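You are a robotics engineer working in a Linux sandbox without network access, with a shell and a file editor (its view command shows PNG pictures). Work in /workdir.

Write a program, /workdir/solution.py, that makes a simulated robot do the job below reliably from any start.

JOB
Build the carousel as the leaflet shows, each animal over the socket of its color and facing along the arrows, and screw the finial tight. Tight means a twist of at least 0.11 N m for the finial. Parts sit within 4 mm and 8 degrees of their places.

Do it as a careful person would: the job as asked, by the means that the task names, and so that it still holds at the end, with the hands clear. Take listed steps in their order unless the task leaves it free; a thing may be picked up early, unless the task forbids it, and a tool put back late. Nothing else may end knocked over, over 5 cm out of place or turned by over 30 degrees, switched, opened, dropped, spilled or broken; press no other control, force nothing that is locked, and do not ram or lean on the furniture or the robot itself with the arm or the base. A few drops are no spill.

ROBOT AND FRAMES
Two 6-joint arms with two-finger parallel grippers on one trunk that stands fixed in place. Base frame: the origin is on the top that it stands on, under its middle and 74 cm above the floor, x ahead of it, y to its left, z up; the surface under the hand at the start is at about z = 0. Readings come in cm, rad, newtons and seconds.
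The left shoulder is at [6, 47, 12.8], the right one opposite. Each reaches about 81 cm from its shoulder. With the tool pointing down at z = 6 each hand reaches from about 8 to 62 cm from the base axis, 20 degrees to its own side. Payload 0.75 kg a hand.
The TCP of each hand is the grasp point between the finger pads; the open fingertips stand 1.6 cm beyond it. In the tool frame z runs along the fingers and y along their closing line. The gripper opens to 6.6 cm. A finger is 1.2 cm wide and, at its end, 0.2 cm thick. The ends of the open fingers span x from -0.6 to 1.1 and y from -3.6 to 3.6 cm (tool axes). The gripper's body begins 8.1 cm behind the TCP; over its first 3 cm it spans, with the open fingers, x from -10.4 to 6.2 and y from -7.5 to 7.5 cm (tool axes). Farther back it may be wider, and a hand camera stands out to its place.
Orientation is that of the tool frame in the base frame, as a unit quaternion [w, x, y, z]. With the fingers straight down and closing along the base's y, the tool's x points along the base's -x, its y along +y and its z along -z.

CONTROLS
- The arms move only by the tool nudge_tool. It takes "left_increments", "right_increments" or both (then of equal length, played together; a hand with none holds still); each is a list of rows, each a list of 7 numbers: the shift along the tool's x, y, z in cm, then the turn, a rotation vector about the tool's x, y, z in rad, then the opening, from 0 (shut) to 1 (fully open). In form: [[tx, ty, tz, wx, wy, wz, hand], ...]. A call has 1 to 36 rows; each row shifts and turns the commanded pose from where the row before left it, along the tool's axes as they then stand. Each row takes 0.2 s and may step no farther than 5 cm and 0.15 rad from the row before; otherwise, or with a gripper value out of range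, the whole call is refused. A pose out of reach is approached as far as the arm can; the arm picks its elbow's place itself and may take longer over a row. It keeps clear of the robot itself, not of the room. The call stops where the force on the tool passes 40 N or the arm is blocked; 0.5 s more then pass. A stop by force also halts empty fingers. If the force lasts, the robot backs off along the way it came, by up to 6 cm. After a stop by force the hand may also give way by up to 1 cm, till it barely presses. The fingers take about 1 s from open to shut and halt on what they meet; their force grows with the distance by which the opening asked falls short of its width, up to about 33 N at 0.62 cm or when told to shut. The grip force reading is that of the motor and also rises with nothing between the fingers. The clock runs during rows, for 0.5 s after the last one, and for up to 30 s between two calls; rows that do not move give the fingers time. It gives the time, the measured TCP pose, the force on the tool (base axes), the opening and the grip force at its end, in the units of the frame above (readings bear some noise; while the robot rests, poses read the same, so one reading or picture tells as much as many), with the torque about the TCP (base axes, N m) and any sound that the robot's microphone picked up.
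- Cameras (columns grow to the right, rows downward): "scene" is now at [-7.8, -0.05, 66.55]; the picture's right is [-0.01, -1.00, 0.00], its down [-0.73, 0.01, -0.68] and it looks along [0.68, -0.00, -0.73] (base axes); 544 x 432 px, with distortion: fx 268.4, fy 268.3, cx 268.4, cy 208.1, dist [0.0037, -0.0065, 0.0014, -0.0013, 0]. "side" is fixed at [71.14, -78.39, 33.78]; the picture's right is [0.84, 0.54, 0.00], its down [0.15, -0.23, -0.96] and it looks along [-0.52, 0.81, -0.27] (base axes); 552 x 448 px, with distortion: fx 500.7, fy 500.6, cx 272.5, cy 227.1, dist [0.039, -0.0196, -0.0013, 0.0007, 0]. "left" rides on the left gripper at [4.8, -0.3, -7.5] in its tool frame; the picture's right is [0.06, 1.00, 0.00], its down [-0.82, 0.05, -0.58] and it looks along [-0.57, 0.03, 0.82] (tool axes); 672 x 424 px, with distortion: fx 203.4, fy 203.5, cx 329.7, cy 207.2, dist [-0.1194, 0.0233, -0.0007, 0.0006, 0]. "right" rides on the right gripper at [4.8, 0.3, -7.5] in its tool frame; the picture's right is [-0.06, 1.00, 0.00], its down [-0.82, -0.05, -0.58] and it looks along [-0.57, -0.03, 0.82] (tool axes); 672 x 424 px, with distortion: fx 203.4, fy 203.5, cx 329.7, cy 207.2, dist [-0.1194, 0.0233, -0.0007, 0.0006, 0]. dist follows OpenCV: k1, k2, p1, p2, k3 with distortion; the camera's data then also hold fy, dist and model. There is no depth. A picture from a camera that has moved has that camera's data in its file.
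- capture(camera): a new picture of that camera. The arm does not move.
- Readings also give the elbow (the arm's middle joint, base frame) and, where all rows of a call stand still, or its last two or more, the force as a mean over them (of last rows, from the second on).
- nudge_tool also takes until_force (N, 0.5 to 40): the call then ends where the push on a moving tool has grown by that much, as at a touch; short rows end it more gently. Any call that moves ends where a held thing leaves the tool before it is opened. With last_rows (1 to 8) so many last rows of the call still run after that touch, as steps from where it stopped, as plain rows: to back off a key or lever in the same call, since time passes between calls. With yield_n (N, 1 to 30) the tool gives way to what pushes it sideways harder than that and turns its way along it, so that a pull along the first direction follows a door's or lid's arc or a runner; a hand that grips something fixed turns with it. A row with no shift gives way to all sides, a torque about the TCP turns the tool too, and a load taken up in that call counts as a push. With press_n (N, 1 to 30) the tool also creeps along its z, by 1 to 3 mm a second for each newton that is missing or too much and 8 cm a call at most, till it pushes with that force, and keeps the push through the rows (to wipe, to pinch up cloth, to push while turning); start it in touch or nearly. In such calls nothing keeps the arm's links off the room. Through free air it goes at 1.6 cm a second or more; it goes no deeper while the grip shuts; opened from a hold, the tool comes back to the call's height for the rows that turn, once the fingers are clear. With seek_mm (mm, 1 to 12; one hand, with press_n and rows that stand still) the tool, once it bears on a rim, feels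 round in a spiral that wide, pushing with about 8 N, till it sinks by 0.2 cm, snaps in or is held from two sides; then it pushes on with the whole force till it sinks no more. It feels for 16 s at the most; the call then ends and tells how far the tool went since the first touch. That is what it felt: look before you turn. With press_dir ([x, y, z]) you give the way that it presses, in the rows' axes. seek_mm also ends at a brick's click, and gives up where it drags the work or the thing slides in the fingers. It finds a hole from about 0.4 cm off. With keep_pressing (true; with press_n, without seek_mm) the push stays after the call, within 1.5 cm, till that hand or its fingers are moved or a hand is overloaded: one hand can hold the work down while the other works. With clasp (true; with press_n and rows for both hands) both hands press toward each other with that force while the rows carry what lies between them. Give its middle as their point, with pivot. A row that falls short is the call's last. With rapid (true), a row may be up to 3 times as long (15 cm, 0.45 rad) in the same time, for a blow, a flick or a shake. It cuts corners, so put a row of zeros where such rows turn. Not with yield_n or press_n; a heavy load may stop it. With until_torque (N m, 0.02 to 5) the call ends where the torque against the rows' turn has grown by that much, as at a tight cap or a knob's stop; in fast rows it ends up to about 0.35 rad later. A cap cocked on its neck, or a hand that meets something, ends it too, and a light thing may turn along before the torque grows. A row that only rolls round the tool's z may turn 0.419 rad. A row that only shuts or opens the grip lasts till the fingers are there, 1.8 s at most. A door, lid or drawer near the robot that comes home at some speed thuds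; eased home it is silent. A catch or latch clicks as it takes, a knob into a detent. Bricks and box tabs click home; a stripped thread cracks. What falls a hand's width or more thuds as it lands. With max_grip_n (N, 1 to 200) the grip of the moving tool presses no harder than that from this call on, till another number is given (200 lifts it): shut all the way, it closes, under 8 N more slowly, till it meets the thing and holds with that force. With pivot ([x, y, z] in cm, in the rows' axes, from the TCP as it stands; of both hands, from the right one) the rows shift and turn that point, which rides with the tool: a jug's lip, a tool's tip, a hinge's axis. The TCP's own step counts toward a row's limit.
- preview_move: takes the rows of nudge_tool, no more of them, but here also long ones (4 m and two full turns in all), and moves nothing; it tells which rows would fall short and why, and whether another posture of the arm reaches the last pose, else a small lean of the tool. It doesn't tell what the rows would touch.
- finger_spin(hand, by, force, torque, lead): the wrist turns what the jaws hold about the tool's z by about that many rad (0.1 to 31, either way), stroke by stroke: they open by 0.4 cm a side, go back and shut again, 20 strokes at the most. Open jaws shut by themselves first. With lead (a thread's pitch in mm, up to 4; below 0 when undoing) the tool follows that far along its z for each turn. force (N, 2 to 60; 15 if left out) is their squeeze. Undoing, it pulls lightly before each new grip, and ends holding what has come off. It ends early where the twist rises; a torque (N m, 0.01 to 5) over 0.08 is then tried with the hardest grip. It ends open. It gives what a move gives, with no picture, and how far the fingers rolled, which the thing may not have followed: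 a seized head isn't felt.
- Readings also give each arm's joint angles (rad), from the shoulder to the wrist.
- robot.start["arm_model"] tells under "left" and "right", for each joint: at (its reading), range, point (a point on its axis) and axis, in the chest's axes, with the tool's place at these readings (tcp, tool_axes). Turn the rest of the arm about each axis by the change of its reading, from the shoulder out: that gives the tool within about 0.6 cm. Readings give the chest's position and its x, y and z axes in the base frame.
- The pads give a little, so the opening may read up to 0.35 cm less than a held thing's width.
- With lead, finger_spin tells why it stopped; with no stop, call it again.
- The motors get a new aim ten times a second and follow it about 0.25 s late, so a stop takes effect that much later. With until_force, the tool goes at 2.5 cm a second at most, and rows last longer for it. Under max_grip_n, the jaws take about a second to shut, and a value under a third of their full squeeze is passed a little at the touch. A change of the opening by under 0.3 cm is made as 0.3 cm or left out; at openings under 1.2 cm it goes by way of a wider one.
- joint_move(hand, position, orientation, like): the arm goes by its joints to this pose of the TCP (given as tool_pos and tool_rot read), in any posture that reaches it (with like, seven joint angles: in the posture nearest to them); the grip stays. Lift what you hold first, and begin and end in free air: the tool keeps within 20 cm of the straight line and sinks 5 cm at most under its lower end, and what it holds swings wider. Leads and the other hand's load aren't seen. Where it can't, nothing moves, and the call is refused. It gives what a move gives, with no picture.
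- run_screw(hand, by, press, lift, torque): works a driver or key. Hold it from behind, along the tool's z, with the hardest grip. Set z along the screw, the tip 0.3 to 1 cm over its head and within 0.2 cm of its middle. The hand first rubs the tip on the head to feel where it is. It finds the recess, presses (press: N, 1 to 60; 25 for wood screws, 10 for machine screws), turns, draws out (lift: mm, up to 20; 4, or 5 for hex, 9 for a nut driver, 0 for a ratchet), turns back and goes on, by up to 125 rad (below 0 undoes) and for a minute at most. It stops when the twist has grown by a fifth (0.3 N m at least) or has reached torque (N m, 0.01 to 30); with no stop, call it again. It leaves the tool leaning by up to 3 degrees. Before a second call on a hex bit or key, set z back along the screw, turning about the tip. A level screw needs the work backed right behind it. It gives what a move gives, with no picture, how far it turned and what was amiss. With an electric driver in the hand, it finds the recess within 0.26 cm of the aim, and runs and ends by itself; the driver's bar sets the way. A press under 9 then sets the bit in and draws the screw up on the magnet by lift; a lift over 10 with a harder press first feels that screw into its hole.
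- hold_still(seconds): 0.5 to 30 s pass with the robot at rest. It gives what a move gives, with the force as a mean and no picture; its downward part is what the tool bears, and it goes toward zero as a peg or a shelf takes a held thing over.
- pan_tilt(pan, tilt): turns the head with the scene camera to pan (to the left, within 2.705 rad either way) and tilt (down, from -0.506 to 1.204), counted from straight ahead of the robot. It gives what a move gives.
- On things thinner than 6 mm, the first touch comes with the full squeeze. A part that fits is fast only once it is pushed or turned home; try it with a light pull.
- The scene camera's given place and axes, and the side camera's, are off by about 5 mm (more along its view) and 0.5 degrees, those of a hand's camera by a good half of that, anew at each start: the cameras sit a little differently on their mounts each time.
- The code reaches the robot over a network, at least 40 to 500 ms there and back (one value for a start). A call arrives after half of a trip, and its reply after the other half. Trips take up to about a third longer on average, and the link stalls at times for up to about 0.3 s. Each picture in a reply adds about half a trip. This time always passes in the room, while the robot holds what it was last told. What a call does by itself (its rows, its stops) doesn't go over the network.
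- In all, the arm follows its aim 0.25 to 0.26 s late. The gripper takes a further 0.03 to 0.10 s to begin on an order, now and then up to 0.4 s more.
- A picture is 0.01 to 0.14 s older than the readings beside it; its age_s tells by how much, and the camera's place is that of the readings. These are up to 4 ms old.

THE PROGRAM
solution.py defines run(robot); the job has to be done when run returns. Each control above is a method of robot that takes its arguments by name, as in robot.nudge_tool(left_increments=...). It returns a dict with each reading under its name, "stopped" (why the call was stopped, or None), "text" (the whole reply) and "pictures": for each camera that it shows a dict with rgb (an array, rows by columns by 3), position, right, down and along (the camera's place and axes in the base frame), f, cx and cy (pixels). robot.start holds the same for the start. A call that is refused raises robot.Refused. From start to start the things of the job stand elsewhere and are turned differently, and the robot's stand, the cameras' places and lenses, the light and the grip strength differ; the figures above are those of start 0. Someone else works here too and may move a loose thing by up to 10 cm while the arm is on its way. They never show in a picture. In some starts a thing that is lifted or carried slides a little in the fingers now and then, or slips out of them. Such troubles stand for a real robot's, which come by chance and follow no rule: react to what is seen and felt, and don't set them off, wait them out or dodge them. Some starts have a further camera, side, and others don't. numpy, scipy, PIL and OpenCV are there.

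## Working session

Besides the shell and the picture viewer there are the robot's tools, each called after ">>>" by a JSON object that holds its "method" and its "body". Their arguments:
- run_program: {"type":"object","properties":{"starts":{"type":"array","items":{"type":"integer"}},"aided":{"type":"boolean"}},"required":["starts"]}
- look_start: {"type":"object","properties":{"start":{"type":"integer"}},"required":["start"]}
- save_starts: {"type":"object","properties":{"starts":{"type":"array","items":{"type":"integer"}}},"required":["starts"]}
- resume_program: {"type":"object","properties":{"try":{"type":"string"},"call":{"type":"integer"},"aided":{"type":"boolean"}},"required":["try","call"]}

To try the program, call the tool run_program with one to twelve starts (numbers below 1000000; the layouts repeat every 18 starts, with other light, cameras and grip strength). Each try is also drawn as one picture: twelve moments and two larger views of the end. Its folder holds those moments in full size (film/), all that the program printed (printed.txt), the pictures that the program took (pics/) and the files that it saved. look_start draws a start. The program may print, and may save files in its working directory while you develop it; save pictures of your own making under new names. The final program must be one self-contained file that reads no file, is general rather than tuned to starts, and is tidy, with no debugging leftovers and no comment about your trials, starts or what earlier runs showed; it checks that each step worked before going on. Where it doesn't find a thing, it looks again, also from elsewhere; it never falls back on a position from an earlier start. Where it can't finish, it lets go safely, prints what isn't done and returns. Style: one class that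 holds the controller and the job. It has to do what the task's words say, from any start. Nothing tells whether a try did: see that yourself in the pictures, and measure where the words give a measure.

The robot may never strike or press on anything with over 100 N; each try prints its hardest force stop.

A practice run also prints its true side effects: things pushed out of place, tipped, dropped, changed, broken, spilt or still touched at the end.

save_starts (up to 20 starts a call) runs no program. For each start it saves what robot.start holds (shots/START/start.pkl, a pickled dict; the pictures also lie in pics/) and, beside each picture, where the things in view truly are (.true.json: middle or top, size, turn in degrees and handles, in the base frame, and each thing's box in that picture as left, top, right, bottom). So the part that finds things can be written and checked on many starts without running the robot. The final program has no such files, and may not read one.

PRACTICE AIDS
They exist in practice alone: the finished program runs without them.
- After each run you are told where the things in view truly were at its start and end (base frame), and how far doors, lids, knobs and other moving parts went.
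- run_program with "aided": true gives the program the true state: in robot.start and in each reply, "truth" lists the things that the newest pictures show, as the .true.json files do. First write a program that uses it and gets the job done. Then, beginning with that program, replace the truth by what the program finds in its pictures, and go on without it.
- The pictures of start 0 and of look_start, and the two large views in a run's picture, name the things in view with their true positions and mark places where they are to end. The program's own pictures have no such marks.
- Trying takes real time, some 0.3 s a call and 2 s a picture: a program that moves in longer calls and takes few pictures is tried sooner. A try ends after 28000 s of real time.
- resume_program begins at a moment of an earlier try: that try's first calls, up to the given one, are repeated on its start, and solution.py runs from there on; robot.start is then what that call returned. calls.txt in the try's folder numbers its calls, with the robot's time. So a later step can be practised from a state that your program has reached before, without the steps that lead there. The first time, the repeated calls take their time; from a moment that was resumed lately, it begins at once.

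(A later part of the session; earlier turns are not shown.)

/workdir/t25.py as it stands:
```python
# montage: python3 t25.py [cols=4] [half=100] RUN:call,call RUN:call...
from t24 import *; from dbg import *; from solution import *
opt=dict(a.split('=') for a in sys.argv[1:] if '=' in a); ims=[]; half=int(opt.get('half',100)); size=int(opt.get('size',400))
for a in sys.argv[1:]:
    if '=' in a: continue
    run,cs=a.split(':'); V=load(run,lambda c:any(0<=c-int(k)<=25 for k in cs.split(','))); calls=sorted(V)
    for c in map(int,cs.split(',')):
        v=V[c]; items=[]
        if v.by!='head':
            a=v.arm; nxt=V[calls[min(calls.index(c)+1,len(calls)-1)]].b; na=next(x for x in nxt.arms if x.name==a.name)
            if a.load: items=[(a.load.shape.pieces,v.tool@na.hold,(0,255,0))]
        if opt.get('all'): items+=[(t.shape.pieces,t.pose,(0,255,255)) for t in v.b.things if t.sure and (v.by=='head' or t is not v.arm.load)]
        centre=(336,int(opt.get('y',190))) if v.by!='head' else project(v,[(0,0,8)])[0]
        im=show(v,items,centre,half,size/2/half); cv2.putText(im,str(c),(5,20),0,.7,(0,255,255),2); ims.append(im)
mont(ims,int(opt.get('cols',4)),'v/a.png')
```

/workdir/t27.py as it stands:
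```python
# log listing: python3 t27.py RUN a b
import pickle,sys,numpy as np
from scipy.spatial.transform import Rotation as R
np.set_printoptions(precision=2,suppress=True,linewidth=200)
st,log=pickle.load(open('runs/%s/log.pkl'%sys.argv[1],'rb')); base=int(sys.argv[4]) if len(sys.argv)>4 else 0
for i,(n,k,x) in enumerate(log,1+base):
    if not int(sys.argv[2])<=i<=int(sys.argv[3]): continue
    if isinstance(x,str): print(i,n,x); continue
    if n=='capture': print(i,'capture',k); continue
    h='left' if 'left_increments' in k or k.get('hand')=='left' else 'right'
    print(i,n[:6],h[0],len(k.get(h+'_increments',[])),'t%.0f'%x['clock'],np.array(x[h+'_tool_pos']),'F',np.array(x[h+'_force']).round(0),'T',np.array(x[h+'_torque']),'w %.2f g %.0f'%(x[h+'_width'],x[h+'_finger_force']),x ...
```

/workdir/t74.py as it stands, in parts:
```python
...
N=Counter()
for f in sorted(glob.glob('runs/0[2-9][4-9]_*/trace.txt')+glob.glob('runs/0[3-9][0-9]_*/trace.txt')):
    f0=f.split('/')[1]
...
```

```bash
cd /workdir && python3 t27.py 032_start51 728 737 | cut -c1-150;  python3 t27.py 032_start51 756 765 | cut -c1-150; python3 t27.py 032_start51 786 792 | cut -c1-150; grep -A1 "plan.* w [45]\.[0-9]" runs/0{24,28,29,31,32}_*/trace.txt | grep -v "^--" | cut -c6-130 | paste - - | sed 's/\/trace.txt//g' | cut -c1-190; UPTO=800 python3 t25.py all=1 cols=4 half=90 size=330 032_start51:729,757,779,792
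```

```text
728 nudge_ l 5 t1267 [18.93  6.46  6.88] F [  0. -10.  -1.] T [0.13 0.01 0.19] w 6.61 g 0   
729 capture {'camera': 'left'}
730 nudge_ l 3 t1268 [18.79  6.86  3.77] F [-0. -1.  2.] T [ 0.16 -0.01  0.16] w 6.61 g 0   
731 nudge_ l 2 t1269 [18.74  6.79  1.81] F [ 0. -1.  3.] T [ 0.18 -0.07  0.18] w 6.61 g 0   
732 nudge_ l 2 t1271 [18.76  6.82  1.78] F [ 0. -3.  5.] T [0.16 0.02 0.15] w 4.90 g 24   
733 nudge_ l 5 t1273 [18.74  6.94  6.68] F [ 0.  1. -1.] T [-0.01 -0.07  0.01] w 0.00 g 18 stopped in row 5 (left hand): the held thing left the tool;
734 nudge_ l 2 t1274 [18.74  6.94  6.68] F [0. 2. 0.] T [ 0.01 -0.08 -0.06] w 0.00 g 18   
735 nudge_ l 2 t1276 [18.77  6.92  6.7 ] F [0. 1. 0.] T [-0.09  0.12 -0.03] w 2.59 g 0   
736 joint_ l 0 t1277 [18.78  6.96  6.71] F [ 1. -2. -1.] T [-0.18  0.1  -0.07] w 2.59 g 0   
737 nudge_ l 3 t1278 [18.78  7.    9.24] F [ 1. -0. -6.] T [-0.21  0.01 -0.1 ] w 2.59 g 0   
756 nudge_ l 3 t1321 [15.19  9.55  7.24] F [-1. -8. -3.] T [ 0.06 -0.05  0.13] w 6.61 g 0   
757 capture {'camera': 'left'}
758 nudge_ l 3 t1322 [14.59  9.48  3.82] F [ 1. -1.  2.] T [ 0.07 -0.12  0.18] w 6.61 g 0   
759 nudge_ l 2 t1324 [14.75  9.71  3.93] F [-1. -7. -5.] T [ 0.02 -0.16  0.06] w 6.61 g 0   
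760 nudge_ l 3 t1325 [14.77  9.64  2.13] F [-4.  6. 14.] T [0.55 0.05 0.25] w 6.61 g 0   
761 nudge_ l 2 t1326 [14.95  9.68  1.97] F [0. 4. 8.] T [ 0.16 -0.03 -0.09] w 4.90 g 24   
762 nudge_ l 5 t1329 [15.06  9.59  7.06] F [0. 0. 2.] T [0.08 0.01 0.11] w 0.00 g 18 stopped in row 5 (left hand): the held thing left the tool; the c
763 nudge_ l 2 t1330 [15.06  9.6   7.06] F [-0. -0.  1.] T [ 0.05 -0.01  0.09] w 0.00 g 19   
764 nudge_ l 2 t1332 [15.04  9.66  6.98] F [-0.  3. -0.] T [-0.07  0.04 -0.15] w 2.59 g 0   
765 joint_ l 0 t1332 [15.04  9.66  6.99] F [-0.  3. -1.] T [-0.03 -0.04 -0.05] w 2.59 g 0   
786 nudge_ l 1 t1372 [18.07  5.98  1.55] F [-1.  6.  2.] T [ 0.   -0.11  0.02] w 6.61 g 0   
787 nudge_ l 2 t1373 [17.91  5.85  1.69] F [-0.  1. -6.] T [-0.06 -0.19  0.07] w 6.61 g 0   
788 nudge_ l 1 t1374 [17.79  5.62  1.93] F [-0. -7. -6.] T [0.05 0.13 0.03] w 6.61 g 0   
789 nudge_ l 2 t1375 [17.92  6.11  1.49] F [-2. -0.  8.] T [0.07 0.01 0.17] w 6.58 g 0   
790 nudge_ l 2 t1377 [17.79  6.1   1.5 ] F [1. 2. 7.] T [-0.07  0.14 -0.15] w 4.83 g 24   
791 nudge_ l 5 t1378 [18.25  6.12  6.62] F [ 0. -0. -6.] T [-0.03 -0.21  0.09] w 4.83 g 24   
792 capture {'camera': 'left'}
024_start1: plan left cost 12.6 w 5.1 tilt 60 at [-14.3 -9.5 0.8] lean 90 	024_start1-  feel 565 [0.1 -0.2 -0.4 0.2 -0.1 0.1] sh 0.84 w 5.16
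024_start13: plan right cost 12.8 w 5.2 tilt 30 at [-5.4 -15.2 2.1] lean 90 rest [-5.5 -33.5 1.2]	024_start13-  feel 642 [-0.2 0.7 -0.4 -0.3 0.4 0.2] sh 0.72 w 4.87
024_start14: plan left cost 45.2 w 5.1 tilt 112 at [-13.2 36.3 0.7] lean 90 rest [-19.9 1.2 0.8]	024_start14-Setback: the left arm stopped: stopped in row 1 (left hand): the force on the too
024_start14: plan left cost 47.3 w 5.1 tilt 112 at [-13.2 36.3 0.7] lean 90 rest [3.0 25.1 2.0]	024_start14-Setback: the left arm stopped: stopped in row 1 (left hand): the force on the tool
024_start14: plan left cost 49.3 w 5.1 tilt 112 at [-13.2 36.3 0.7] lean 90 rest [3.0 25.1 2.0]	024_start14-Setback: the left arm stopped: stopped in row 1 (left hand): the force on the tool
024_start14: plan left cost 51.3 w 5.1 tilt 112 at [-13.2 36.3 0.7] lean 90 rest [3.0 25.1 2.0]	024_start14-Setback: the left arm stopped: stopped in row 1 (left hand): the force on the tool
024_start14: plan left cost 53.3 w 5.1 tilt 112 at [-13.2 36.3 0.7] lean 90 rest [3.0 25.1 2.0]	024_start14-Setback: the left arm stopped: stopped in row 1 (left hand): the force on the tool
024_start14: plan left cost 55.3 w 5.1 tilt 112 at [-13.2 36.3 0.7] lean 90 rest [3.0 25.1 2.0]	024_start14-Setback: the left arm stopped: stopped in row 1 (left hand): the force on the tool
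024_start14: plan left cost 57.3 w 5.1 tilt 112 at [-13.2 36.3 0.7] lean 90 rest [3.0 25.1 2.0]	024_start14-Setback: the left arm stopped: stopped in row 1 (left hand): the force on the tool
024_start14: plan left cost 59.3 w 5.1 tilt 112 at [-13.2 36.3 0.7] lean 90 rest [3.0 25.1 2.0]	024_start14-Setback: the left arm stopped: stopped in row 1 (left hand): the force on the tool
024_start14: plan left cost 61.3 w 5.1 tilt 112 at [-13.2 36.3 0.7] lean 90 rest [3.0 25.1 2.0]	024_start14-Setback: the left arm stopped: stopped in row 1 (left hand): the force on the tool
024_start14: plan left cost 63.3 w 5.1 tilt 112 at [-13.2 36.3 0.7] lean 90 rest [3.0 25.1 2.0]	024_start14-Setback: the left arm stopped: stopped in row 1 (left hand): the force on the tool
024_start15: plan left cost 12.3 w 5.2 tilt 52 at [-12.9 2.6 0.8] lean 90 	024_start15-  feel 710 [0.8 0.4 -0.2 -0.1 -0.4 1.1] sh 0.72 w 4.88
024_start2: plan right cost 13.2 w 5.1 tilt 38 at [-5.1 -17.0 2.1] lean 90 rest [-7.0 -17.0 1.2]	024_start2-  feel 631 [-0.4 0.3 -0.1 -0.1 -0.0 -0.2] sh 0.77 w 5.13
024_start5: plan right cost 13.2 w 5.1 tilt 60 at [-2.8 -42.9 0.9] lean 90 rest [-7.0 -17.0 1.2]	024_start5-  feel 635 [-0.6 -0.1 -0.9 0.4 -0.5 -0.2] sh 0.83 w 5.15
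024_start6: plan right cost 14.5 w 5.1 tilt 52 at [-12.9 -10.9 0.7] lean 90 rest [-7.0 -17.0 1.2]	024_start6-  feel 526 [-0.8 0.7 0.5 -0.2 -0.9 0.4] sh 0.81 w 5.15
024_start6: plan left cost 24.1 w 5.2 tilt 82 at [-8.1 42.8 0.6] lean 90 rest [-21.2 12.8 0.8]	024_start6-  feel 639 [0.8 1.0 -2.7 -0.6 0.8 1.0] sh 0.80 w 4.91
024_start6: plan right cost 12.1 w 5.2 tilt 52 at [-21.0 13.0 0.7] lean 90 	024_start6-  feel 659 [-3.2 0.2 0.3 0.2 0.3 0.8] sh 0.81 w 4.90
024_start7: plan left cost 26.1 w 5.1 tilt 105 at [-13.9 32.0 0.8] lean 90 rest [-3.0 26.6 2.0]	024_start7-  feel 567 [2.4 0.4 1.2 -0.3 1.0 0.7] sh 0.20 w 4.63
024_start7: plan left cost 13.8 w 5.1 tilt 52 at [-2.7 26.2 2.0] lean 90 rest [0.5 23.5 1.2]	024_start7-  feel 585 [0.5 0.2 -0.2 0.0 -0.8 0.1] sh 0.81 w 4.99
028_start1: plan left cost 12.6 w 5.1 tilt 60 at [-14.3 -9.5 0.8] lean 90 	028_start1-  feel 664 [0.3 -0.2 -0.1 0.3 -0.3 -0.0] sh 0.83 w 5.16
028_start13: plan right cost 12.8 w 5.2 tilt 30 at [-5.4 -15.3 2.1] lean 90 rest [-5.5 -33.5 1.2]	028_start13-  feel 697 [-0.2 1.1 -0.6 -0.1 0.7 -0.1] sh 0.70 w 4.87
028_start14: plan left cost 37.4 w 5.1 tilt 120 at [-13.2 36.3 0.8] lean 90 rest [3.0 25.1 2.0]	028_start14-Setback: the left arm stopped: stopped in row 1 (left hand): the force on the tool
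028_start14: plan left cost 39.4 w 5.1 tilt 120 at [-13.2 36.3 0.8] lean 90 rest [3.0 25.1 2.0]	028_start14-Setback: the left arm stopped: stopped in row 1 (left hand): the force on the tool
028_start14: plan left cost 41.4 w 5.1 tilt 120 at [-13.2 36.3 0.8] lean 90 rest [3.0 25.1 2.0]	028_start14-Setback: the left arm stopped: stopped in row 1 (left hand): the force on the tool
028_start14: plan left cost 43.4 w 5.1 tilt 120 at [-13.2 36.3 0.8] lean 90 rest [3.0 25.1 2.0]	028_start14-  feel 559 [0.5 0.6 0.4 -0.2 0.6 0.3] sh 0.69 w 4.99
028_start14: plan left cost 13.8 w 5.1 tilt 52 at [3.1 25.2 2.0] lean 90 rest [9.5 19.0 1.2]	028_start14-  feel 579 [0.1 0.4 -0.2 -0.1 -0.4 -0.1] sh 0.79 w 4.99
028_start4: plan left cost 14.0 w 5.1 tilt 52 at [-8.3 44.0 0.8] lean 90 rest [0.5 23.5 1.2]	028_start4-  feel 583 [-0.5 0.7 -1.3 0.2 -1.2 -0.3] sh 0.63 w 5.01
028_start7: plan left cost 26.1 w 5.1 tilt 105 at [-14.0 32.0 0.8] lean 90 rest [-19.9 2.7 0.8]	028_start7-  feel 606 [0.2 0.4 -0.6 0.0 0.6 0.0] sh 0.74 w 4.99
028_start7: plan right cost 13.8 w 5.1 tilt 60 at [-19.8 2.5 0.8] lean 90 rest [-7.0 -15.4 1.2]	028_start7-Setback: the fingers have missed the rabbit
028_start7: plan right cost 14.1 w 5.1 tilt 38 at [-20.6 3.1 0.8] lean 90 rest [-7.0 -30.5 1.2]	028_start7-  feel 648 [-1.2 0.5 0.3 0.1 -0.1 0.0] sh 0.74 w 4.97
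029_start19: plan left cost 13.1 w 5.1 tilt 60 at [-14.2 -9.5 0.7] lean 90 	029_start19-  feel 622 [-0.5 0.2 -0.6 0.1 -1.0 -0.2] sh 0.86 w 5.15
029_start20: plan right cost 10.9 w 5.1 tilt 38 at [-4.9 -15.4 2.0] lean 90 	029_start20-  feel 598 [-0.5 0.3 -0.1 0.0 0.1 -0.4] sh 0.79 w 5.15
029_start23: plan right cost 13.9 w 5.1 tilt 52 at [-2.7 -42.9 0.8] lean 90 rest [-7.0 -17.0 1.2]	029_start23-  feel 614 [-0.7 -0.0 -1.0 0.1 0.5 -0.1] sh 0.83 w 5.16
029_start25: plan left cost 26.2 w 5.1 tilt 112 at [-13.9 32.1 0.8] lean 90 rest [-19.9 2.7 0.8]	029_start25-  feel 570 [-0.4 0.6 0.2 0.0 0.9 -0.1] sh 0.74 w 4.98
029_start25: plan right cost 13.9 w 5.1 tilt 60 at [-19.7 2.5 0.8] lean 90 rest [-7.0 -15.4 1.2]	029_start25-  feel 593 [1.5 0.7 -0.9 0.0 -1.3 -0.2] sh 0.74 w 4.98
029_start31: plan right cost 13.3 w 5.2 tilt 60 at [-5.3 -15.2 2.0] lean 90 rest [-7.0 -15.5 1.2]	029_start31-  feel 669 [0.2 0.5 -0.6 0.4 0.1 -1.5] sh 0.71 w 4.93
029_start32: plan left cost 26.9 w 5.1 tilt 120 at [-13.3 36.2 0.7] lean 90 rest [0.3 22.6 2.0]	029_start32-  feel 540 [-0.4 0.6 -0.7 -0.2 -0.0 0.2] sh 0.69 w 4.98
029_start32: plan left cost 14.0 w 5.1 tilt 52 at [0.5 22.6 2.0] lean 90 rest [9.5 19.0 1.2]	029_start32-  feel 568 [-0.8 0.6 -1.0 -0.0 -1.4 0.2] sh 0.75 w 4.98
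029_start33: plan left cost 25.5 w 5.2 tilt 90 at [-12.8 2.6 0.7] lean 90 rest [-0.3 22.2 2.0]	029_start33-  feel 699 [-0.2 1.0 -1.3 -0.1 0.6 0.3] sh 0.91 w 4.95
029_start33: plan left cost 13.7 w 5.2 tilt 60 at [-0.1 22.2 2.0] lean 90 rest [0.5 23.5 1.2]	029_start33-  feel 719 [-1.0 0.8 -0.8 -0.2 -1.9 0.9] sh 0.63 w 4.90
031_start24: plan right cost 14.0 w 5.1 tilt 52 at [-12.9 -10.9 0.8] lean 90 rest [-7.0 -17.0 1.2]	031_start24-  feel 566 [-1.4 0.9 0.8 -0.3 -0.4 -0.1] sh 0.78 w 5.15
031_start24: plan left cost 15.4 w 5.2 tilt 68 at [-8.2 43.0 0.6] lean 90 	031_start24-  feel 648 [-1.1 0.1 -0.3 -0.2 -1.5 0.8] sh 0.84 w 4.90
032_start38: plan right cost 23.7 w 5.1 tilt 75 at [-14.5 -25.8 0.5] lean 82 	032_start38-  feel 631 [0.8 0.4 -1.1 -0.5 -3.3 1.0] sh 0.59 w 5.23
032_start40: plan left cost 13.8 w 5.1 tilt 52 at [-8.2 43.9 0.8] lean 90 rest [0.5 23.5 1.2]	032_start40-  feel 538 [0.0 0.5 -0.6 -0.0 -1.2 0.1] sh 0.62 w 4.99
032_start41: plan right cost 14.2 w 5.1 tilt 52 at [-2.8 -43.0 0.8] lean 90 rest [-7.0 -15.5 1.2]	032_start41-  feel 567 [-1.2 0.7 0.5 -0.2 0.1 0.4] sh 0.80 w 5.15
032_start42: plan right cost 14.4 w 5.1 tilt 52 at [-12.9 -10.8 0.7] lean 90 rest [-7.0 -17.0 1.2]	032_start42-  feel 651 [-1.6 0.8 1.0 -0.2 -0.3 0.5] sh 0.79 w 5.15
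032_start42: plan left cost 10.8 w 5.2 tilt 38 at [-8.2 42.9 0.8] lean 90 	032_start42-  feel 742 [-0.2 -0.1 0.6 0.2 0.3 0.2] sh 0.71 w 4.93
032_start51: plan left cost 12.1 w 5.2 tilt 52 at [-12.9 2.7 0.8] lean 90 	032_start51-Setback: the left arm stopped: stopped in row 5 (left hand): the held thing left the tool; the commande
032_start51: plan left cost 40.2 w 5.2 tilt 135 at [-18.5 5.1 2.8] lean 171 rest [-1.0 23.5 2.0]	032_start51-Setback: the left arm stopped: stopped in row 5 (left hand): the held thing left 
032_start51: plan left cost 10.9 w 5.2 tilt 38 at [-14.5 -0.4 0.8] lean 90 	032_start51-  feel 792 [0.7 0.6 -0.6 -0.0 -1.6 0.6] sh 0.60 w 4.83
```

```bash
cd /workdir && ls && wc src/* && cat build.py ed.py && cat src/a_geom.py src/b_parts.py
```

```text
build.py
cal0.pkl
cal3.pkl
dbg.py
dev
e1.py
e2.py
e3.py
ed.py
fin.pkl
lib0.py
mock0.py
mont.py
o1.txt
o2.txt
o3.txt
pics
pole.pkl
pole_R.pkl
replay.py
runs
shots
solution.py
src
src_024
src_028
src_029
src_031
src_bak1
src_bak2
src_ok023
start0
t.py
t1.py
t10.py
t11.py
t12.py
t13.py
t14.py
t15.py
t16.py
t17.py
t18.py
t19.py
t2.py
t20.py
t21.py
t22.py
t23.py
t24.py
t25.py
t26.py
t27.py
t28.py
t29.py
t3.py
t30.py
t31.py
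t32.py
t33.py
t34.py
t35.py
t36.py
t37.py
t38.py
t39.py
t4.py
t40.py
t41.py
t42.py
t43.py
t44.py
t45.py
t46.py
t47.py
t48.py
t49.py
t5.py
t50.py
t51.py
t52.py
t53.py
t54.py
t55.py
t56.py
t57.py
t58.py
t59.py
t6.py
t60.py
t61.py
t62.py
t63.py
t64.py
t65.py
t66.py
t67.py
t68.py
t69.py
t7.py
t70.py
t71.py
t72.py
t73.py
t74.py
t8.py
t9.py
trace.txt
v
   133    598   4437 src/a_geom.py
   239   1893  14440 src/b_parts.py
   405   2769  20833 src/c_vision.py
   355   2418  20458 src/d_motion.py
   199   1452  12503 src/e_find.py
   142   1187   9702 src/f_plan.py
   426   2685  23399 src/g_work.py
     8      9    126 src/z_run.py
  1907  13011 105898 total
import sys,glob,pickle
core=''.join(open(f).read() for f in sorted(glob.glob('src/[a-y]_*.py')))
if len(sys.argv)>1:
    extra='BASE_CALL, SAVED = 0, None\n'
    if len(sys.argv)>2: extra='BASE_CALL, SAVED = %s, %r\n'%(sys.argv[3],pickle.load(open('runs/%s/marks.pkl'%sys.argv[2],'rb'))[int(sys.argv[3])])
    open('solution.py','w').write(core+'\n'+extra+open('dev/guard.py').read()+open('dev/harness.py').read()+open('dev/trace.py').read()+open(sys.argv[1]).read())
else:
    open('solution.py','w').write(core+open('src/z_run.py').read())
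def edit(f,*pairs):
    s=open(f).read()
    for a,b in pairs:
        assert s.count(a)==1,(s.count(a),a)
        s=s.replace(a,b)
    open(f,'w').write(s)
def between(f,a,b,new):
    s=open(f).read(); i=s.index(a); j=s.index(b,i) if b else len(s)
    open(f,'w').write(s[:i]+new+s[j:])
"""Builds the toy carousel with two arms, guided by the head and hand cameras.

Lengths are in cm and angles in rad. Poses are 4x4 matrices, alone or in stacks.
"""
from collections import Counter
from contextlib import suppress
from functools import cache
from itertools import chain, product
from types import SimpleNamespace

import cv2
import numpy as np
from scipy.optimize import least_squares
from scipy.spatial import ConvexHull
from scipy.spatial.transform import Rotation

# ------------------------------------------------------------------ geometry

X, Y, Z = 0, 1, 2
DEG = np.pi / 180
UP = np.array([0.0, 0.0, 1.0])


def turn(axis, angle):
    angle = np.asarray(angle, float)
    pose = np.tile(np.eye(4), angle.shape + (1, 1))
    i, j = (axis + 1) % 3, (axis + 2) % 3
    pose[..., i, i] = pose[..., j, j] = np.cos(angle)
    pose[..., j, i] = np.sin(angle)
    pose[..., i, j] = -np.sin(angle)
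    return pose


def shift(offset):
    offset = np.asarray(offset, float)
    pose = np.tile(np.eye(4), offset.shape[:-1] + (1, 1))
    pose[..., :3, 3] = offset
    return pose


def twist(step):
    """The pose given by a shift and a rotation vector."""
    pose = shift(step[:3])
    pose[:3, :3] = Rotation.from_rotvec(step[3:6]).as_matrix()
    return pose


def untwist(pose):
    return np.r_[pose[:3, 3], Rotation.from_matrix(pose[:3, :3]).as_rotvec()]


def inverse(pose):
    result = np.array(pose)
    result[..., :3, :3] = np.swapaxes(pose[..., :3, :3], -1, -2)
    result[..., :3, 3:] = -result[..., :3, :3] @ pose[..., :3, 3:]
    return result


def carry(pose, points):
    return np.asarray(points, float) @ np.swapaxes(pose[..., :3, :3], -1, -2) + pose[..., None, :3, 3]


def spot_of(pose, point):
    return pose[..., :3, :3] @ np.asarray(point, float) + pose[..., :3, 3]


def length(vectors):
    return np.linalg.norm(vectors, axis=-1)


def unit(vectors):
    return vectors / (length(vectors)[..., None] + 1e-12)


def wrap(angle):
    return (angle + np.pi) % (2 * np.pi) - np.pi


def heading(vector):
    return np.arctan2(vector[..., 1], vector[..., 0])


def lean_of(pose):
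    return np.arccos(np.clip(pose[..., 2, 2], -1, 1))


def aim(azimuth, tilt, roll=np.pi):
    """A tool pointing down, then tilted toward an azimuth. At roll pi the camera is on top."""
    return turn(Z, azimuth) @ turn(Y, np.pi - np.asarray(tilt)) @ turn(Z, roll)


# ---------------------------------------------------------------- kinematics

UPPER_ARM, FOREARM, HAND = (5.955, 0, 30), 30.0, 19.99
UPPER_LENGTH, UPPER_BEND = np.hypot(5.955, 30), np.arctan2(5.955, 30)
LOWEST = np.array([-3.05, -1.81, 0.035, -3.05, 0.12, -3.05])
HIGHEST = np.array([3.05, 1.22, 3.1, 3.05, 2.199, 3.05])
WRIST_REACH = 60.0
CAMERA_MOUNT = {"left": shift([4.75, -0.28, -7.54]) @ turn(Z, -3.46 * DEG) @ turn(Y, -35 * DEG) @ turn(Z, 90 * DEG),
                "right": shift([4.75, 0.28, -7.54]) @ turn(Z, 3.46 * DEG) @ turn(Y, -35 * DEG) @ turn(Z, 90 * DEG)}


def forward(joints):
    """The tool's pose, counted from the shoulder."""
    q = np.moveaxis(joints, -1, 0)
    return (turn(Z, q[0]) @ turn(Y, q[1]) @ shift(UPPER_ARM) @ turn(Y, q[2]) @ shift(FOREARM * UP)
            @ turn(Z, q[3]) @ turn(Y, q[4]) @ turn(Z, q[5]) @ shift(HAND * UP))


def bend(radius, height):
    """Shoulder and elbow angles that bring the wrist to a radius and a height."""
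    cosine = (radius ** 2 + height ** 2 - UPPER_LENGTH ** 2 - FOREARM ** 2) / (2 * UPPER_LENGTH * FOREARM)
    elbow = np.arccos(np.clip(cosine, -1, 1))
    inner = np.arctan2(FOREARM * np.sin(elbow), UPPER_LENGTH + FOREARM * np.cos(elbow))
    return np.arctan2(radius, height) - inner - UPPER_BEND, elbow + UPPER_BEND


def unbend(joints):
    """The wrist's radius and height."""
    upper, fore = joints[..., 1] + UPPER_BEND, joints[..., 1] + joints[..., 2]
    return UPPER_LENGTH * np.sin(upper) + FOREARM * np.sin(fore), UPPER_LENGTH * np.cos(upper) + FOREARM * np.cos(fore)


def backward(pose):
    """Joint angles for a tool pose counted from the shoulder; a pose out of reach stretches the arm."""
    wrist = spot_of(pose, -HAND * UP)
    waist = heading(wrist)
    shoulder, elbow = bend(length(wrist[..., :2]), wrist[..., 2])
    rest = inverse(turn(Z, waist) @ turn(Y, shoulder + elbow)) @ pose
    return np.stack([waist, shoulder, elbow, heading(rest[..., :3, 2]), lean_of(rest),
                     np.arctan2(rest[..., 2, 1], -rest[..., 2, 0])], -1)


# ------------------------------------------------------------------- the kit
# The world's origin lies on the table under the mast, with the axes of the work board.
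# A part's origin is the lower end of its bore, with z along the bore and x toward an animal's nose.

BOARD_TOP, BASE_TOP, MAST_TOP = 1.2, 3.4, 20.3
SOCKET_CIRCLE, SOCKET_FLOOR, SOCKET_TOP, BORE = 5.8, 0.8, 2.2, 0.475
SOCKET_PAINTS = ("blue", "pink", "green", "yellow")


def lathe(profile, middle=(0, 0, 0), sides=28):
    """The corners of a convex turned piece, from (radius, height) pairs."""
    angles = np.arange(sides) * 2 * np.pi / sides
    return np.array([(r * np.cos(a), r * np.sin(a), z) for r, z in profile for a in angles]) + middle


def barrel(radius, height, chamfer, sides=28):
    return lathe([(radius - chamfer, 0), (radius, chamfer), (radius, height - chamfer), (radius - chamfer, height)], sides=sides)


def slab(profile, thickness=1.6):
    return np.array([(x, y, z) for x, z in profile for y in (-thickness / 2, thickness / 2)])


def block(low, high):
    return np.array(list(product(*zip(low, high))), float)


def solid(corners, rounded=False, pose=np.eye(4)):
    """The box or upright cylinder around some corners, for keeping clear of them."""
    low, high = corners.min(0), corners.max(0)
    return SimpleNamespace(pose=pose @ shift((low + high) / 2), half=(high - low) / 2, rounded=rounded)


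def rim(paint, height, facing, middle=(0, 0, 0), radius=BORE, beyond=None):
    """The edge of a bore that opens upward (facing 1) or downward (-1); `beyond` is the height of its other end."""
    ring = lathe([(radius, 0)], middle, 24)
    return SimpleNamespace(paint=paint, facing=facing, points=ring + np.outer(height, UP),
                           beyond=None if beyond is None else ring + np.outer(beyond, UP))


def through(paint, height):
    """Both edges of a bore that runs right through a part."""
    return [rim(paint, 0, -1, beyond=height), rim(paint, height, 1, beyond=0)]


def make_shape(name, coats, grips=(), rims=(), rounded=True, two_ended=False, patch=None, count=1, bounds=None):
    """`coats` lists the convex pieces by paint, `bounds` those to keep clear of.

    A grip is a width, its middle, its direction and a cost.
    """
    pieces = [piece for coat in coats.values() for piece in coat]
    corners = np.concatenate(pieces)
    return SimpleNamespace(name=name, count=count, area=ConvexHull(corners).area / 4 if grips else 0,
                           coats=coats, patch=patch or next(iter(coats)), pieces=pieces, corners=corners,
                           middle=(corners.min(0) + corners.max(0)) / 2, height=corners[:, 2].max(),
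                           radius=length(corners[:, :2]).max(), grips=grips, rims=rims, rounded=rounded,
                           two_ended=two_ended, bounds=bounds or pieces)


def across(width, heights):
    """Grips across the bore, the better the earlier."""
    return [(width, (0, 0, height), np.eye(4), 0.15 * k) for k, height in enumerate(heights)]


def spool(name, paint, radius, height, chamfer, heights, **traits):
    return make_shape(name, {paint: [barrel(radius, height, chamfer)]}, across(2 * radius, heights),
                      through(paint, height), two_ended=True, **traits)


def animal(name, paint, profile, pieces, ends):
    """A figure sawn to a profile; `ends` are pairs of profile points by which it can be taken while it lies flat."""
    profile, grips = np.array(profile), across(1.6, (1.5, 2.0))
    for first, second in np.array(ends):
        (x, z), (dx, dz) = (first + second) / 2, second - first
        grips.append((np.hypot(dx, dz), (x, 0, z), turn(Y, -np.arctan2(dz, dx)) @ turn(Z, np.pi / 2), 2.5))
    back = profile[(np.abs(profile[:, 0]) < 1.3) & (profile[:, 1] > 2) & (profile[:, 1] < 3.1)]
    top = np.interp(lathe([(BORE, 0)], sides=24)[:, 0], *back[back[:, 0].argsort()].T)
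    return make_shape(name, {paint: [slab(profile[list(piece)]) for piece in pieces]}, grips,
                      through(paint, top), rounded=False)


def socket_spot(paint):
    return spot_of(turn(Z, SOCKET_PAINTS.index(paint) * np.pi / 2), (SOCKET_CIRCLE, 0, 0))


BOARD = make_shape("board", {"board": [block((-12, -42, BOARD_TOP), (19, 42, BOARD_TOP))]})
BASE = make_shape("base", {"purple": [lathe([(8.5, BOARD_TOP), (8.5, 2.6), (1.6, BASE_TOP)], sides=64)]})
MAST = make_shape("mast", {"steel": [lathe([(0.4, BASE_TOP), (0.4, 19.6), (0.3, MAST_TOP)])]})
MAST_TIP = make_shape("mast tip", {"grey": [lathe([(0.39, 19.8), (0.39, MAST_TOP - 0.1), (0.3, MAST_TOP)])]})
WASHER = spool("washer", "brass", 1.6, 0.4, 0.08, (0.2,), patch="yellow")
PLATFORM = make_shape("platform", {"wood": [barrel(8.2, SOCKET_FLOOR, 0.1, 64), lathe([(1.4, SOCKET_FLOOR), (1.4, 3.0)])],
                                   **{paint: [lathe([(1.0, SOCKET_FLOOR), (1.0, SOCKET_TOP)], socket_spot(paint))]
                                      for paint in SOCKET_PAINTS}}, across(2.8, (2.1,)),
                      [*through("wood", 3.0), *(rim(paint, SOCKET_TOP, 1, socket_spot(paint), 0.42) for paint in SOCKET_PAINTS)])
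SOCKETS = {paint: make_shape("socket", {paint: [lathe([(1.0, SOCKET_FLOOR), (1.0, SOCKET_TOP)])]},
                             rims=[rim(paint, SOCKET_TOP, 1, radius=0.42)]) for paint in SOCKET_PAINTS}
TEAL_DRUM = spool("teal drum", "teal", 1.5, 3.6, 0.15, (1.8, 2.6, 1.0))
YELLOW_DRUM = spool("yellow drum", "yellow", 1.5, 3.6, 0.15, (1.8, 2.6, 1.0))
POLE = make_shape("pole", {"white": [barrel(0.4, 9.2, 0.1)]}, across(0.8, (6.0, 7.5, 4.6, 8.4)),
                  two_ended=True, patch="streak", count=4)
SHORT_BEAD = spool("short bead", "red", 0.95, 1.2, 0.25, (0.6, 0.85), count=2)
LONG_BEAD = spool("long bead", "purple", 0.95, 2.8, 0.2, (1.4, 2.0), count=2)
CANOPY = make_shape("canopy", {"striped": [lathe([(8.8, 0), (8.8, 0.85), (1.3, 2.6)], sides=48)],
                               "red": [lathe([(1.3, 2.6), (1.3, 4.2)])]},
                    across(2.6, (3.5, 3.8)), through("red", 4.2), patch="red",
                    bounds=[lathe([(radius, 0), (radius, top)]) for radius, top in ((8.8, 1.3), (7, 1.9), (4.4, 2.6), (1.3, 4.2))])
RING = spool("crown ring", "blue", 1.4, 1.2, 0.2, (0.6, 0.85))
FINIAL = make_shape("finial", {"orange": [lathe([(0.92, 0), (1.33, 0.35), (1.45, 1.0), (1.46, 1.5), (1.32, 2.0),
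                                                 (1.04, 2.4), (0.65, 2.65), (0.2, 2.8)])]},
                    across(2.9, (1.3,)), [rim("orange", 0, -1, radius=0.43)])
RABBIT = animal("rabbit", "pink",
                [(-1.8, 0), (1.55, 0), (1.7, 1.3), (2.45, 1.55), (2.5, 2.0), (2.2, 2.35), (1.9, 2.65), (1.55, 3.8), (1.1, 3.8),
                 (1.0, 2.65), (0.6, 2.2), (-0.8, 2.35), (-1.65, 1.75), (-2.1, 1.2), (-2.6, 1.1), (-2.6, 0.6), (-2.05, 0.5)],
                [(0, 1, 2, 10, 11, 12, 13, 16), (2, 3, 4, 5, 6, 9, 10), (6, 7, 8, 9), (13, 14, 15, 16)],
                [((-2.6, 1.3), (2.5, 1.3)), ((-2.6, 1.7), (2.5, 1.7)), ((-0.3, 0), (-0.3, 2.35))])
DUCK = animal("duck", "yellow",
              [(-1.6, 0), (1.4, 0), (2.1, 0.65), (2.05, 1.45), (1.65, 2.05), (2.05, 2.55), (2.55, 2.75), (2.05, 3.1), (1.85, 3.5),
               (1.2, 3.7), (0.7, 3.3), (0.75, 2.15), (-1.25, 2.1), (-2.3, 2.5), (-2.55, 2.5), (-2.35, 0.8)],
              [(0, 1, 2, 3, 4, 11, 12, 15), (4, 5, 7, 8, 9, 10, 11), (5, 6, 7), (12, 13, 14, 15)],
              [((-2.55, 2.4), (2.55, 2.4)), ((-0.4, 0), (-0.4, 2.15))])
WHALE = animal("whale", "blue",
               [(-1.0, 0), (1.95, 0), (2.6, 0.6), (2.55, 1.75), (1.95, 2.55), (0.8, 2.75), (-0.65, 2.25), (-1.4, 1.6), (-1.75, 2.05),
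                (-1.4, 2.9), (-2.05, 2.8), (-2.55, 3.0), (-2.45, 2.05), (-2.05, 0.65)],
               [(0, 1, 2, 3, 4, 5, 6, 7, 13), (7, 8, 12, 13), (8, 10, 11, 12), (8, 9, 10)],
               [((-2.55, 1.8), (2.6, 1.8)), ((0.9, 0), (0.9, 2.75))])
SNAIL = animal("snail", "green",
               [(-2.35, 0), (1.85, 0), (2.25, 0.45), (2.25, 1.6), (2.65, 1.95), (2.45, 2.45), (1.7, 2.55), (1.45, 2.05), (1.5, 1.05),
                (1.2, 0.85), (1.0, 2.1), (0.4, 2.9), (-0.5, 3.05), (-1.45, 2.55), (-1.8, 1.55), (-1.65, 0.45)],
               [(9, 10, 11, 12, 13, 14, 15), (0, 1, 2, 8, 9, 15), (2, 3, 7, 8), (3, 4, 5, 6, 7)],
               [((-1.8, 1.8), (2.65, 1.8)), ((-0.3, 0), (-0.3, 3.05))])
SMALL_PARTS = (WASHER, TEAL_DRUM, YELLOW_DRUM, SHORT_BEAD, LONG_BEAD, RABBIT, DUCK, SNAIL, WHALE, RING, FINIAL)
PARTS = (*SMALL_PARTS, PLATFORM, CANOPY, POLE)
LEAFLET = carry(shift([20.8, 0, 0]) @ turn(Y, -60 * DEG), list(product(np.linspace(0, 30, 7), np.linspace(-21, 22, 9), (-0.5, 0))))
LETTERING = block((-11.6, -5.5, BOARD_TOP), (-10.4, 5.5, BOARD_TOP))
WASHER_SPOT = (-8.5, 12.5, 2.0)
RACK_SPOTS = [(x, 36.5, BOARD_TOP) for x in (-5.5, 0.5, 6.5, 12.5)]
FLOORS = [solid(block((-99, -99, -9), (99, 99, 0))), solid(block((-12, -42, -1), (19, 42, BOARD_TOP)))]
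FIXTURES = [solid(lathe([(8.5, 0), (8.5, 2.9)]), True), solid(lathe([(5, 0), (5, BASE_TOP)]), True), solid(MAST.corners, True),
            solid(block((-7.6, 35.3, 0), (14.6, 37.7, 3.2))), solid(block((-9.1, 10.2, 0), (-7.9, 14.8, 2.0))),
            solid(block((0, -21, -0.5), (30, 22, 0)), pose=shift([20.8, 0, 0]) @ turn(Y, -60 * DEG)),
            *(solid(block((8.3, -2, 0), (9.6, 2, 2.2)), pose=turn(Z, k * np.pi / 2 + np.pi / 4)) for k in range(4))]

# ---------------------------------------------------------------- the gripper

# sections of a finger: z, x from and to, y from and to (counted from half the opening)
FINGER = np.array([(-8.0, -2.5, 2.8, 0.7, 3.0), (-6.0, -2.5, 2.8, 0.7, 2.6), (-4.0, -1.9, 2.1, 0.55, 1.8),
                   (-2.0, -1.25, 1.6, 0.3, 1.1), (0.0, -0.6, 1.1, 0.05, 0.4), (1.6, -0.25, 0.9, 0.0, 0.22)])
WIDEST = 6.6


def finger_balls():
    balls = []
    for z in (1.48, 0.9, 0.3, -0.4, -1.2, -2.1, -3.1, -4.2, -5.5, -7.0):
        back, front, inner, outer = (np.interp(z, FINGER[:, 0], FINGER[:, k]) for k in range(1, 5))
        radius = (outer - inner) / 2
        count = 3 if z > 0.5 else 4
        balls += [(x, inner + radius, z, radius) for x in np.linspace(back + radius, front - radius, count)]
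    return np.array(balls)


FINGER_BALLS = finger_balls()
BODY_BALLS = np.array([(x, y, -9.8, 2.1) for x in (-1.6, 1.6) for y in np.linspace(-6.1, 6.1, 6)]
                      + [(4.8, y, z, 1.6) for y in (-0.4, 0.4) for z in (-7.7, -9.5)]
                      + [(x, y, z, 1.6) for x in (-7, -10.1) for y in (-1.1, 1.1) for z in (-10.5, -12.6)]
                      + [(-4.5, 0, -12, 2.5)] + [(0, 0, z, 4.2) for z in (-13, -16.5, -20)])


def hand_balls(opening):
    """Balls (x, y, z, radius) that cover the gripper."""
    finger = FINGER_BALLS + [0, opening / 2, 0, 0]
    return np.concatenate([finger, finger * [1, -1, 1, 1], BODY_BALLS])


def finger_pieces(opening):
    rings = [np.array([(x, y + opening / 2, z) for x in (back, front) for y in (inner, outer)])
             for z, back, front, inner, outer in FINGER]
    return [np.concatenate(pair) * [1, side, 1] for pair in zip(rings, rings[1:]) for side in (1, -1)]


def distance(solids, points, horizon=9.0):
    """How far points are from the solids, up to a horizon."""
    flat = points.reshape(-1, 3)
    nearest = np.full(len(flat), horizon)
    low, high = flat.min(0, initial=np.inf), flat.max(0, initial=-np.inf)
    for body in solids:
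        middle, extent = body.pose[:3, 3], np.abs(body.pose[:3, :3]) @ body.half + horizon
        if np.all((middle + extent > low) & (middle - extent < high)):
            near = np.flatnonzero(np.abs(flat[:, 1] - middle[1]) < extent[1])
            near = near[(np.abs(flat[near, 0] - middle[0]) < extent[0]) & (np.abs(flat[near, 2] - middle[2]) < extent[2])]
            local = np.abs((flat[near] - middle) @ body.pose[:3, :3])
            gaps = np.c_[length(local[:, :2]), local[:, 2]] - body.half[::2] if body.rounded else local - body.half
            nearest[near] = np.minimum(nearest[near], length(np.maximum(gaps, 0)) + np.minimum(gaps.max(1), 0))
    return nearest.reshape(points.shape[:-1])


# points between the pads (x and z of the tool), each with its cost
PINCHES = ((0.35, 1.0, 0.0), (0.3, 0.35, 0.1), (0.35, 1.25, 0.5), (0.05, 1.4, 2.5), (0.6, 1.4, 2.5))
SLACK = 1.3  # how much wider than a part the fingers open


@cache
def holds_of(name):
    """The ways to hold a part: its pose in the tool's frame, the width held, a cost, and a cost for threading it so."""
    shape = next(shape for shape in PARTS if shape.name == name)
    tilts = np.arange(-90, 90, 7.5) * DEG if shape.two_ended else np.arange(-180, 180, 7.5) * DEG
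    sides = np.arange(24) * 15 * DEG if shape is PLATFORM else (0,) if shape.rounded else (0, np.pi)
    hulls = [ConvexHull(piece).equations for piece in shape.pieces]
    found = []
    for (width, middle, way, cost), (x, z, extra), side in product(shape.grips, PINCHES[:5 if shape is WASHER else 3], sides):
        tools, balls = shift(middle) @ way @ aim(side, tilts) @ shift([-x, 0, -z]), hand_balls(width + 0.2)
        points = carry(tools, balls[:, :3])
        gaps = np.min([(points @ hull[:, :3].T + hull[:, 3]).max(2) for hull in hulls], 0) - balls[:, 3]
        for tool in tools[np.all(gaps > np.where(balls[:, 2] < -8, 0.5, 0.0), 1)]:
            slant = np.arccos(unit(spot_of(tool, (4.75, 0, -7.54)))[2]) / DEG
            found.append((inverse(tool), width, cost + extra, ((slant - 10) / 12) ** 2 + 6 * (cost > 1) if slant < 42 else np.inf))
    return SimpleNamespace(**dict(zip(("poses", "widths", "costs", "threading"), map(np.array, zip(*found)))))


def twins(shape):
    """The turns of a part that leave it the same."""
    if not shape.rounded or shape is PLATFORM:
        return np.eye(4)[None]
    spins = turn(Z, np.arange(24) * 15 * DEG)
    return np.r_[spins, shift(shape.height * UP) @ turn(Y, np.pi) @ spins] if shape.two_ended else spins


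def misplacement(shape, pose, seat):
    """How far a part is from a seat: sideways, upward, and by what angle."""
    gap = spot_of(pose, shape.middle) - spot_of(seat, shape.middle)
    if not shape.rounded:
        angle = length(untwist(inverse(seat) @ pose)[3:])
    else:
        angle = np.arccos(min(1.0, abs(pose[2, 2]))) if shape.two_ended else lean_of(pose)
    return length(gap[:2]), gap[2], angle


def sits(shape, pose, seat):
    aside, above, angle = misplacement(shape, pose, seat)
    return aside < 0.7 and above < 0.6 and angle < (8 if shape.rounded else 5) * DEG
```

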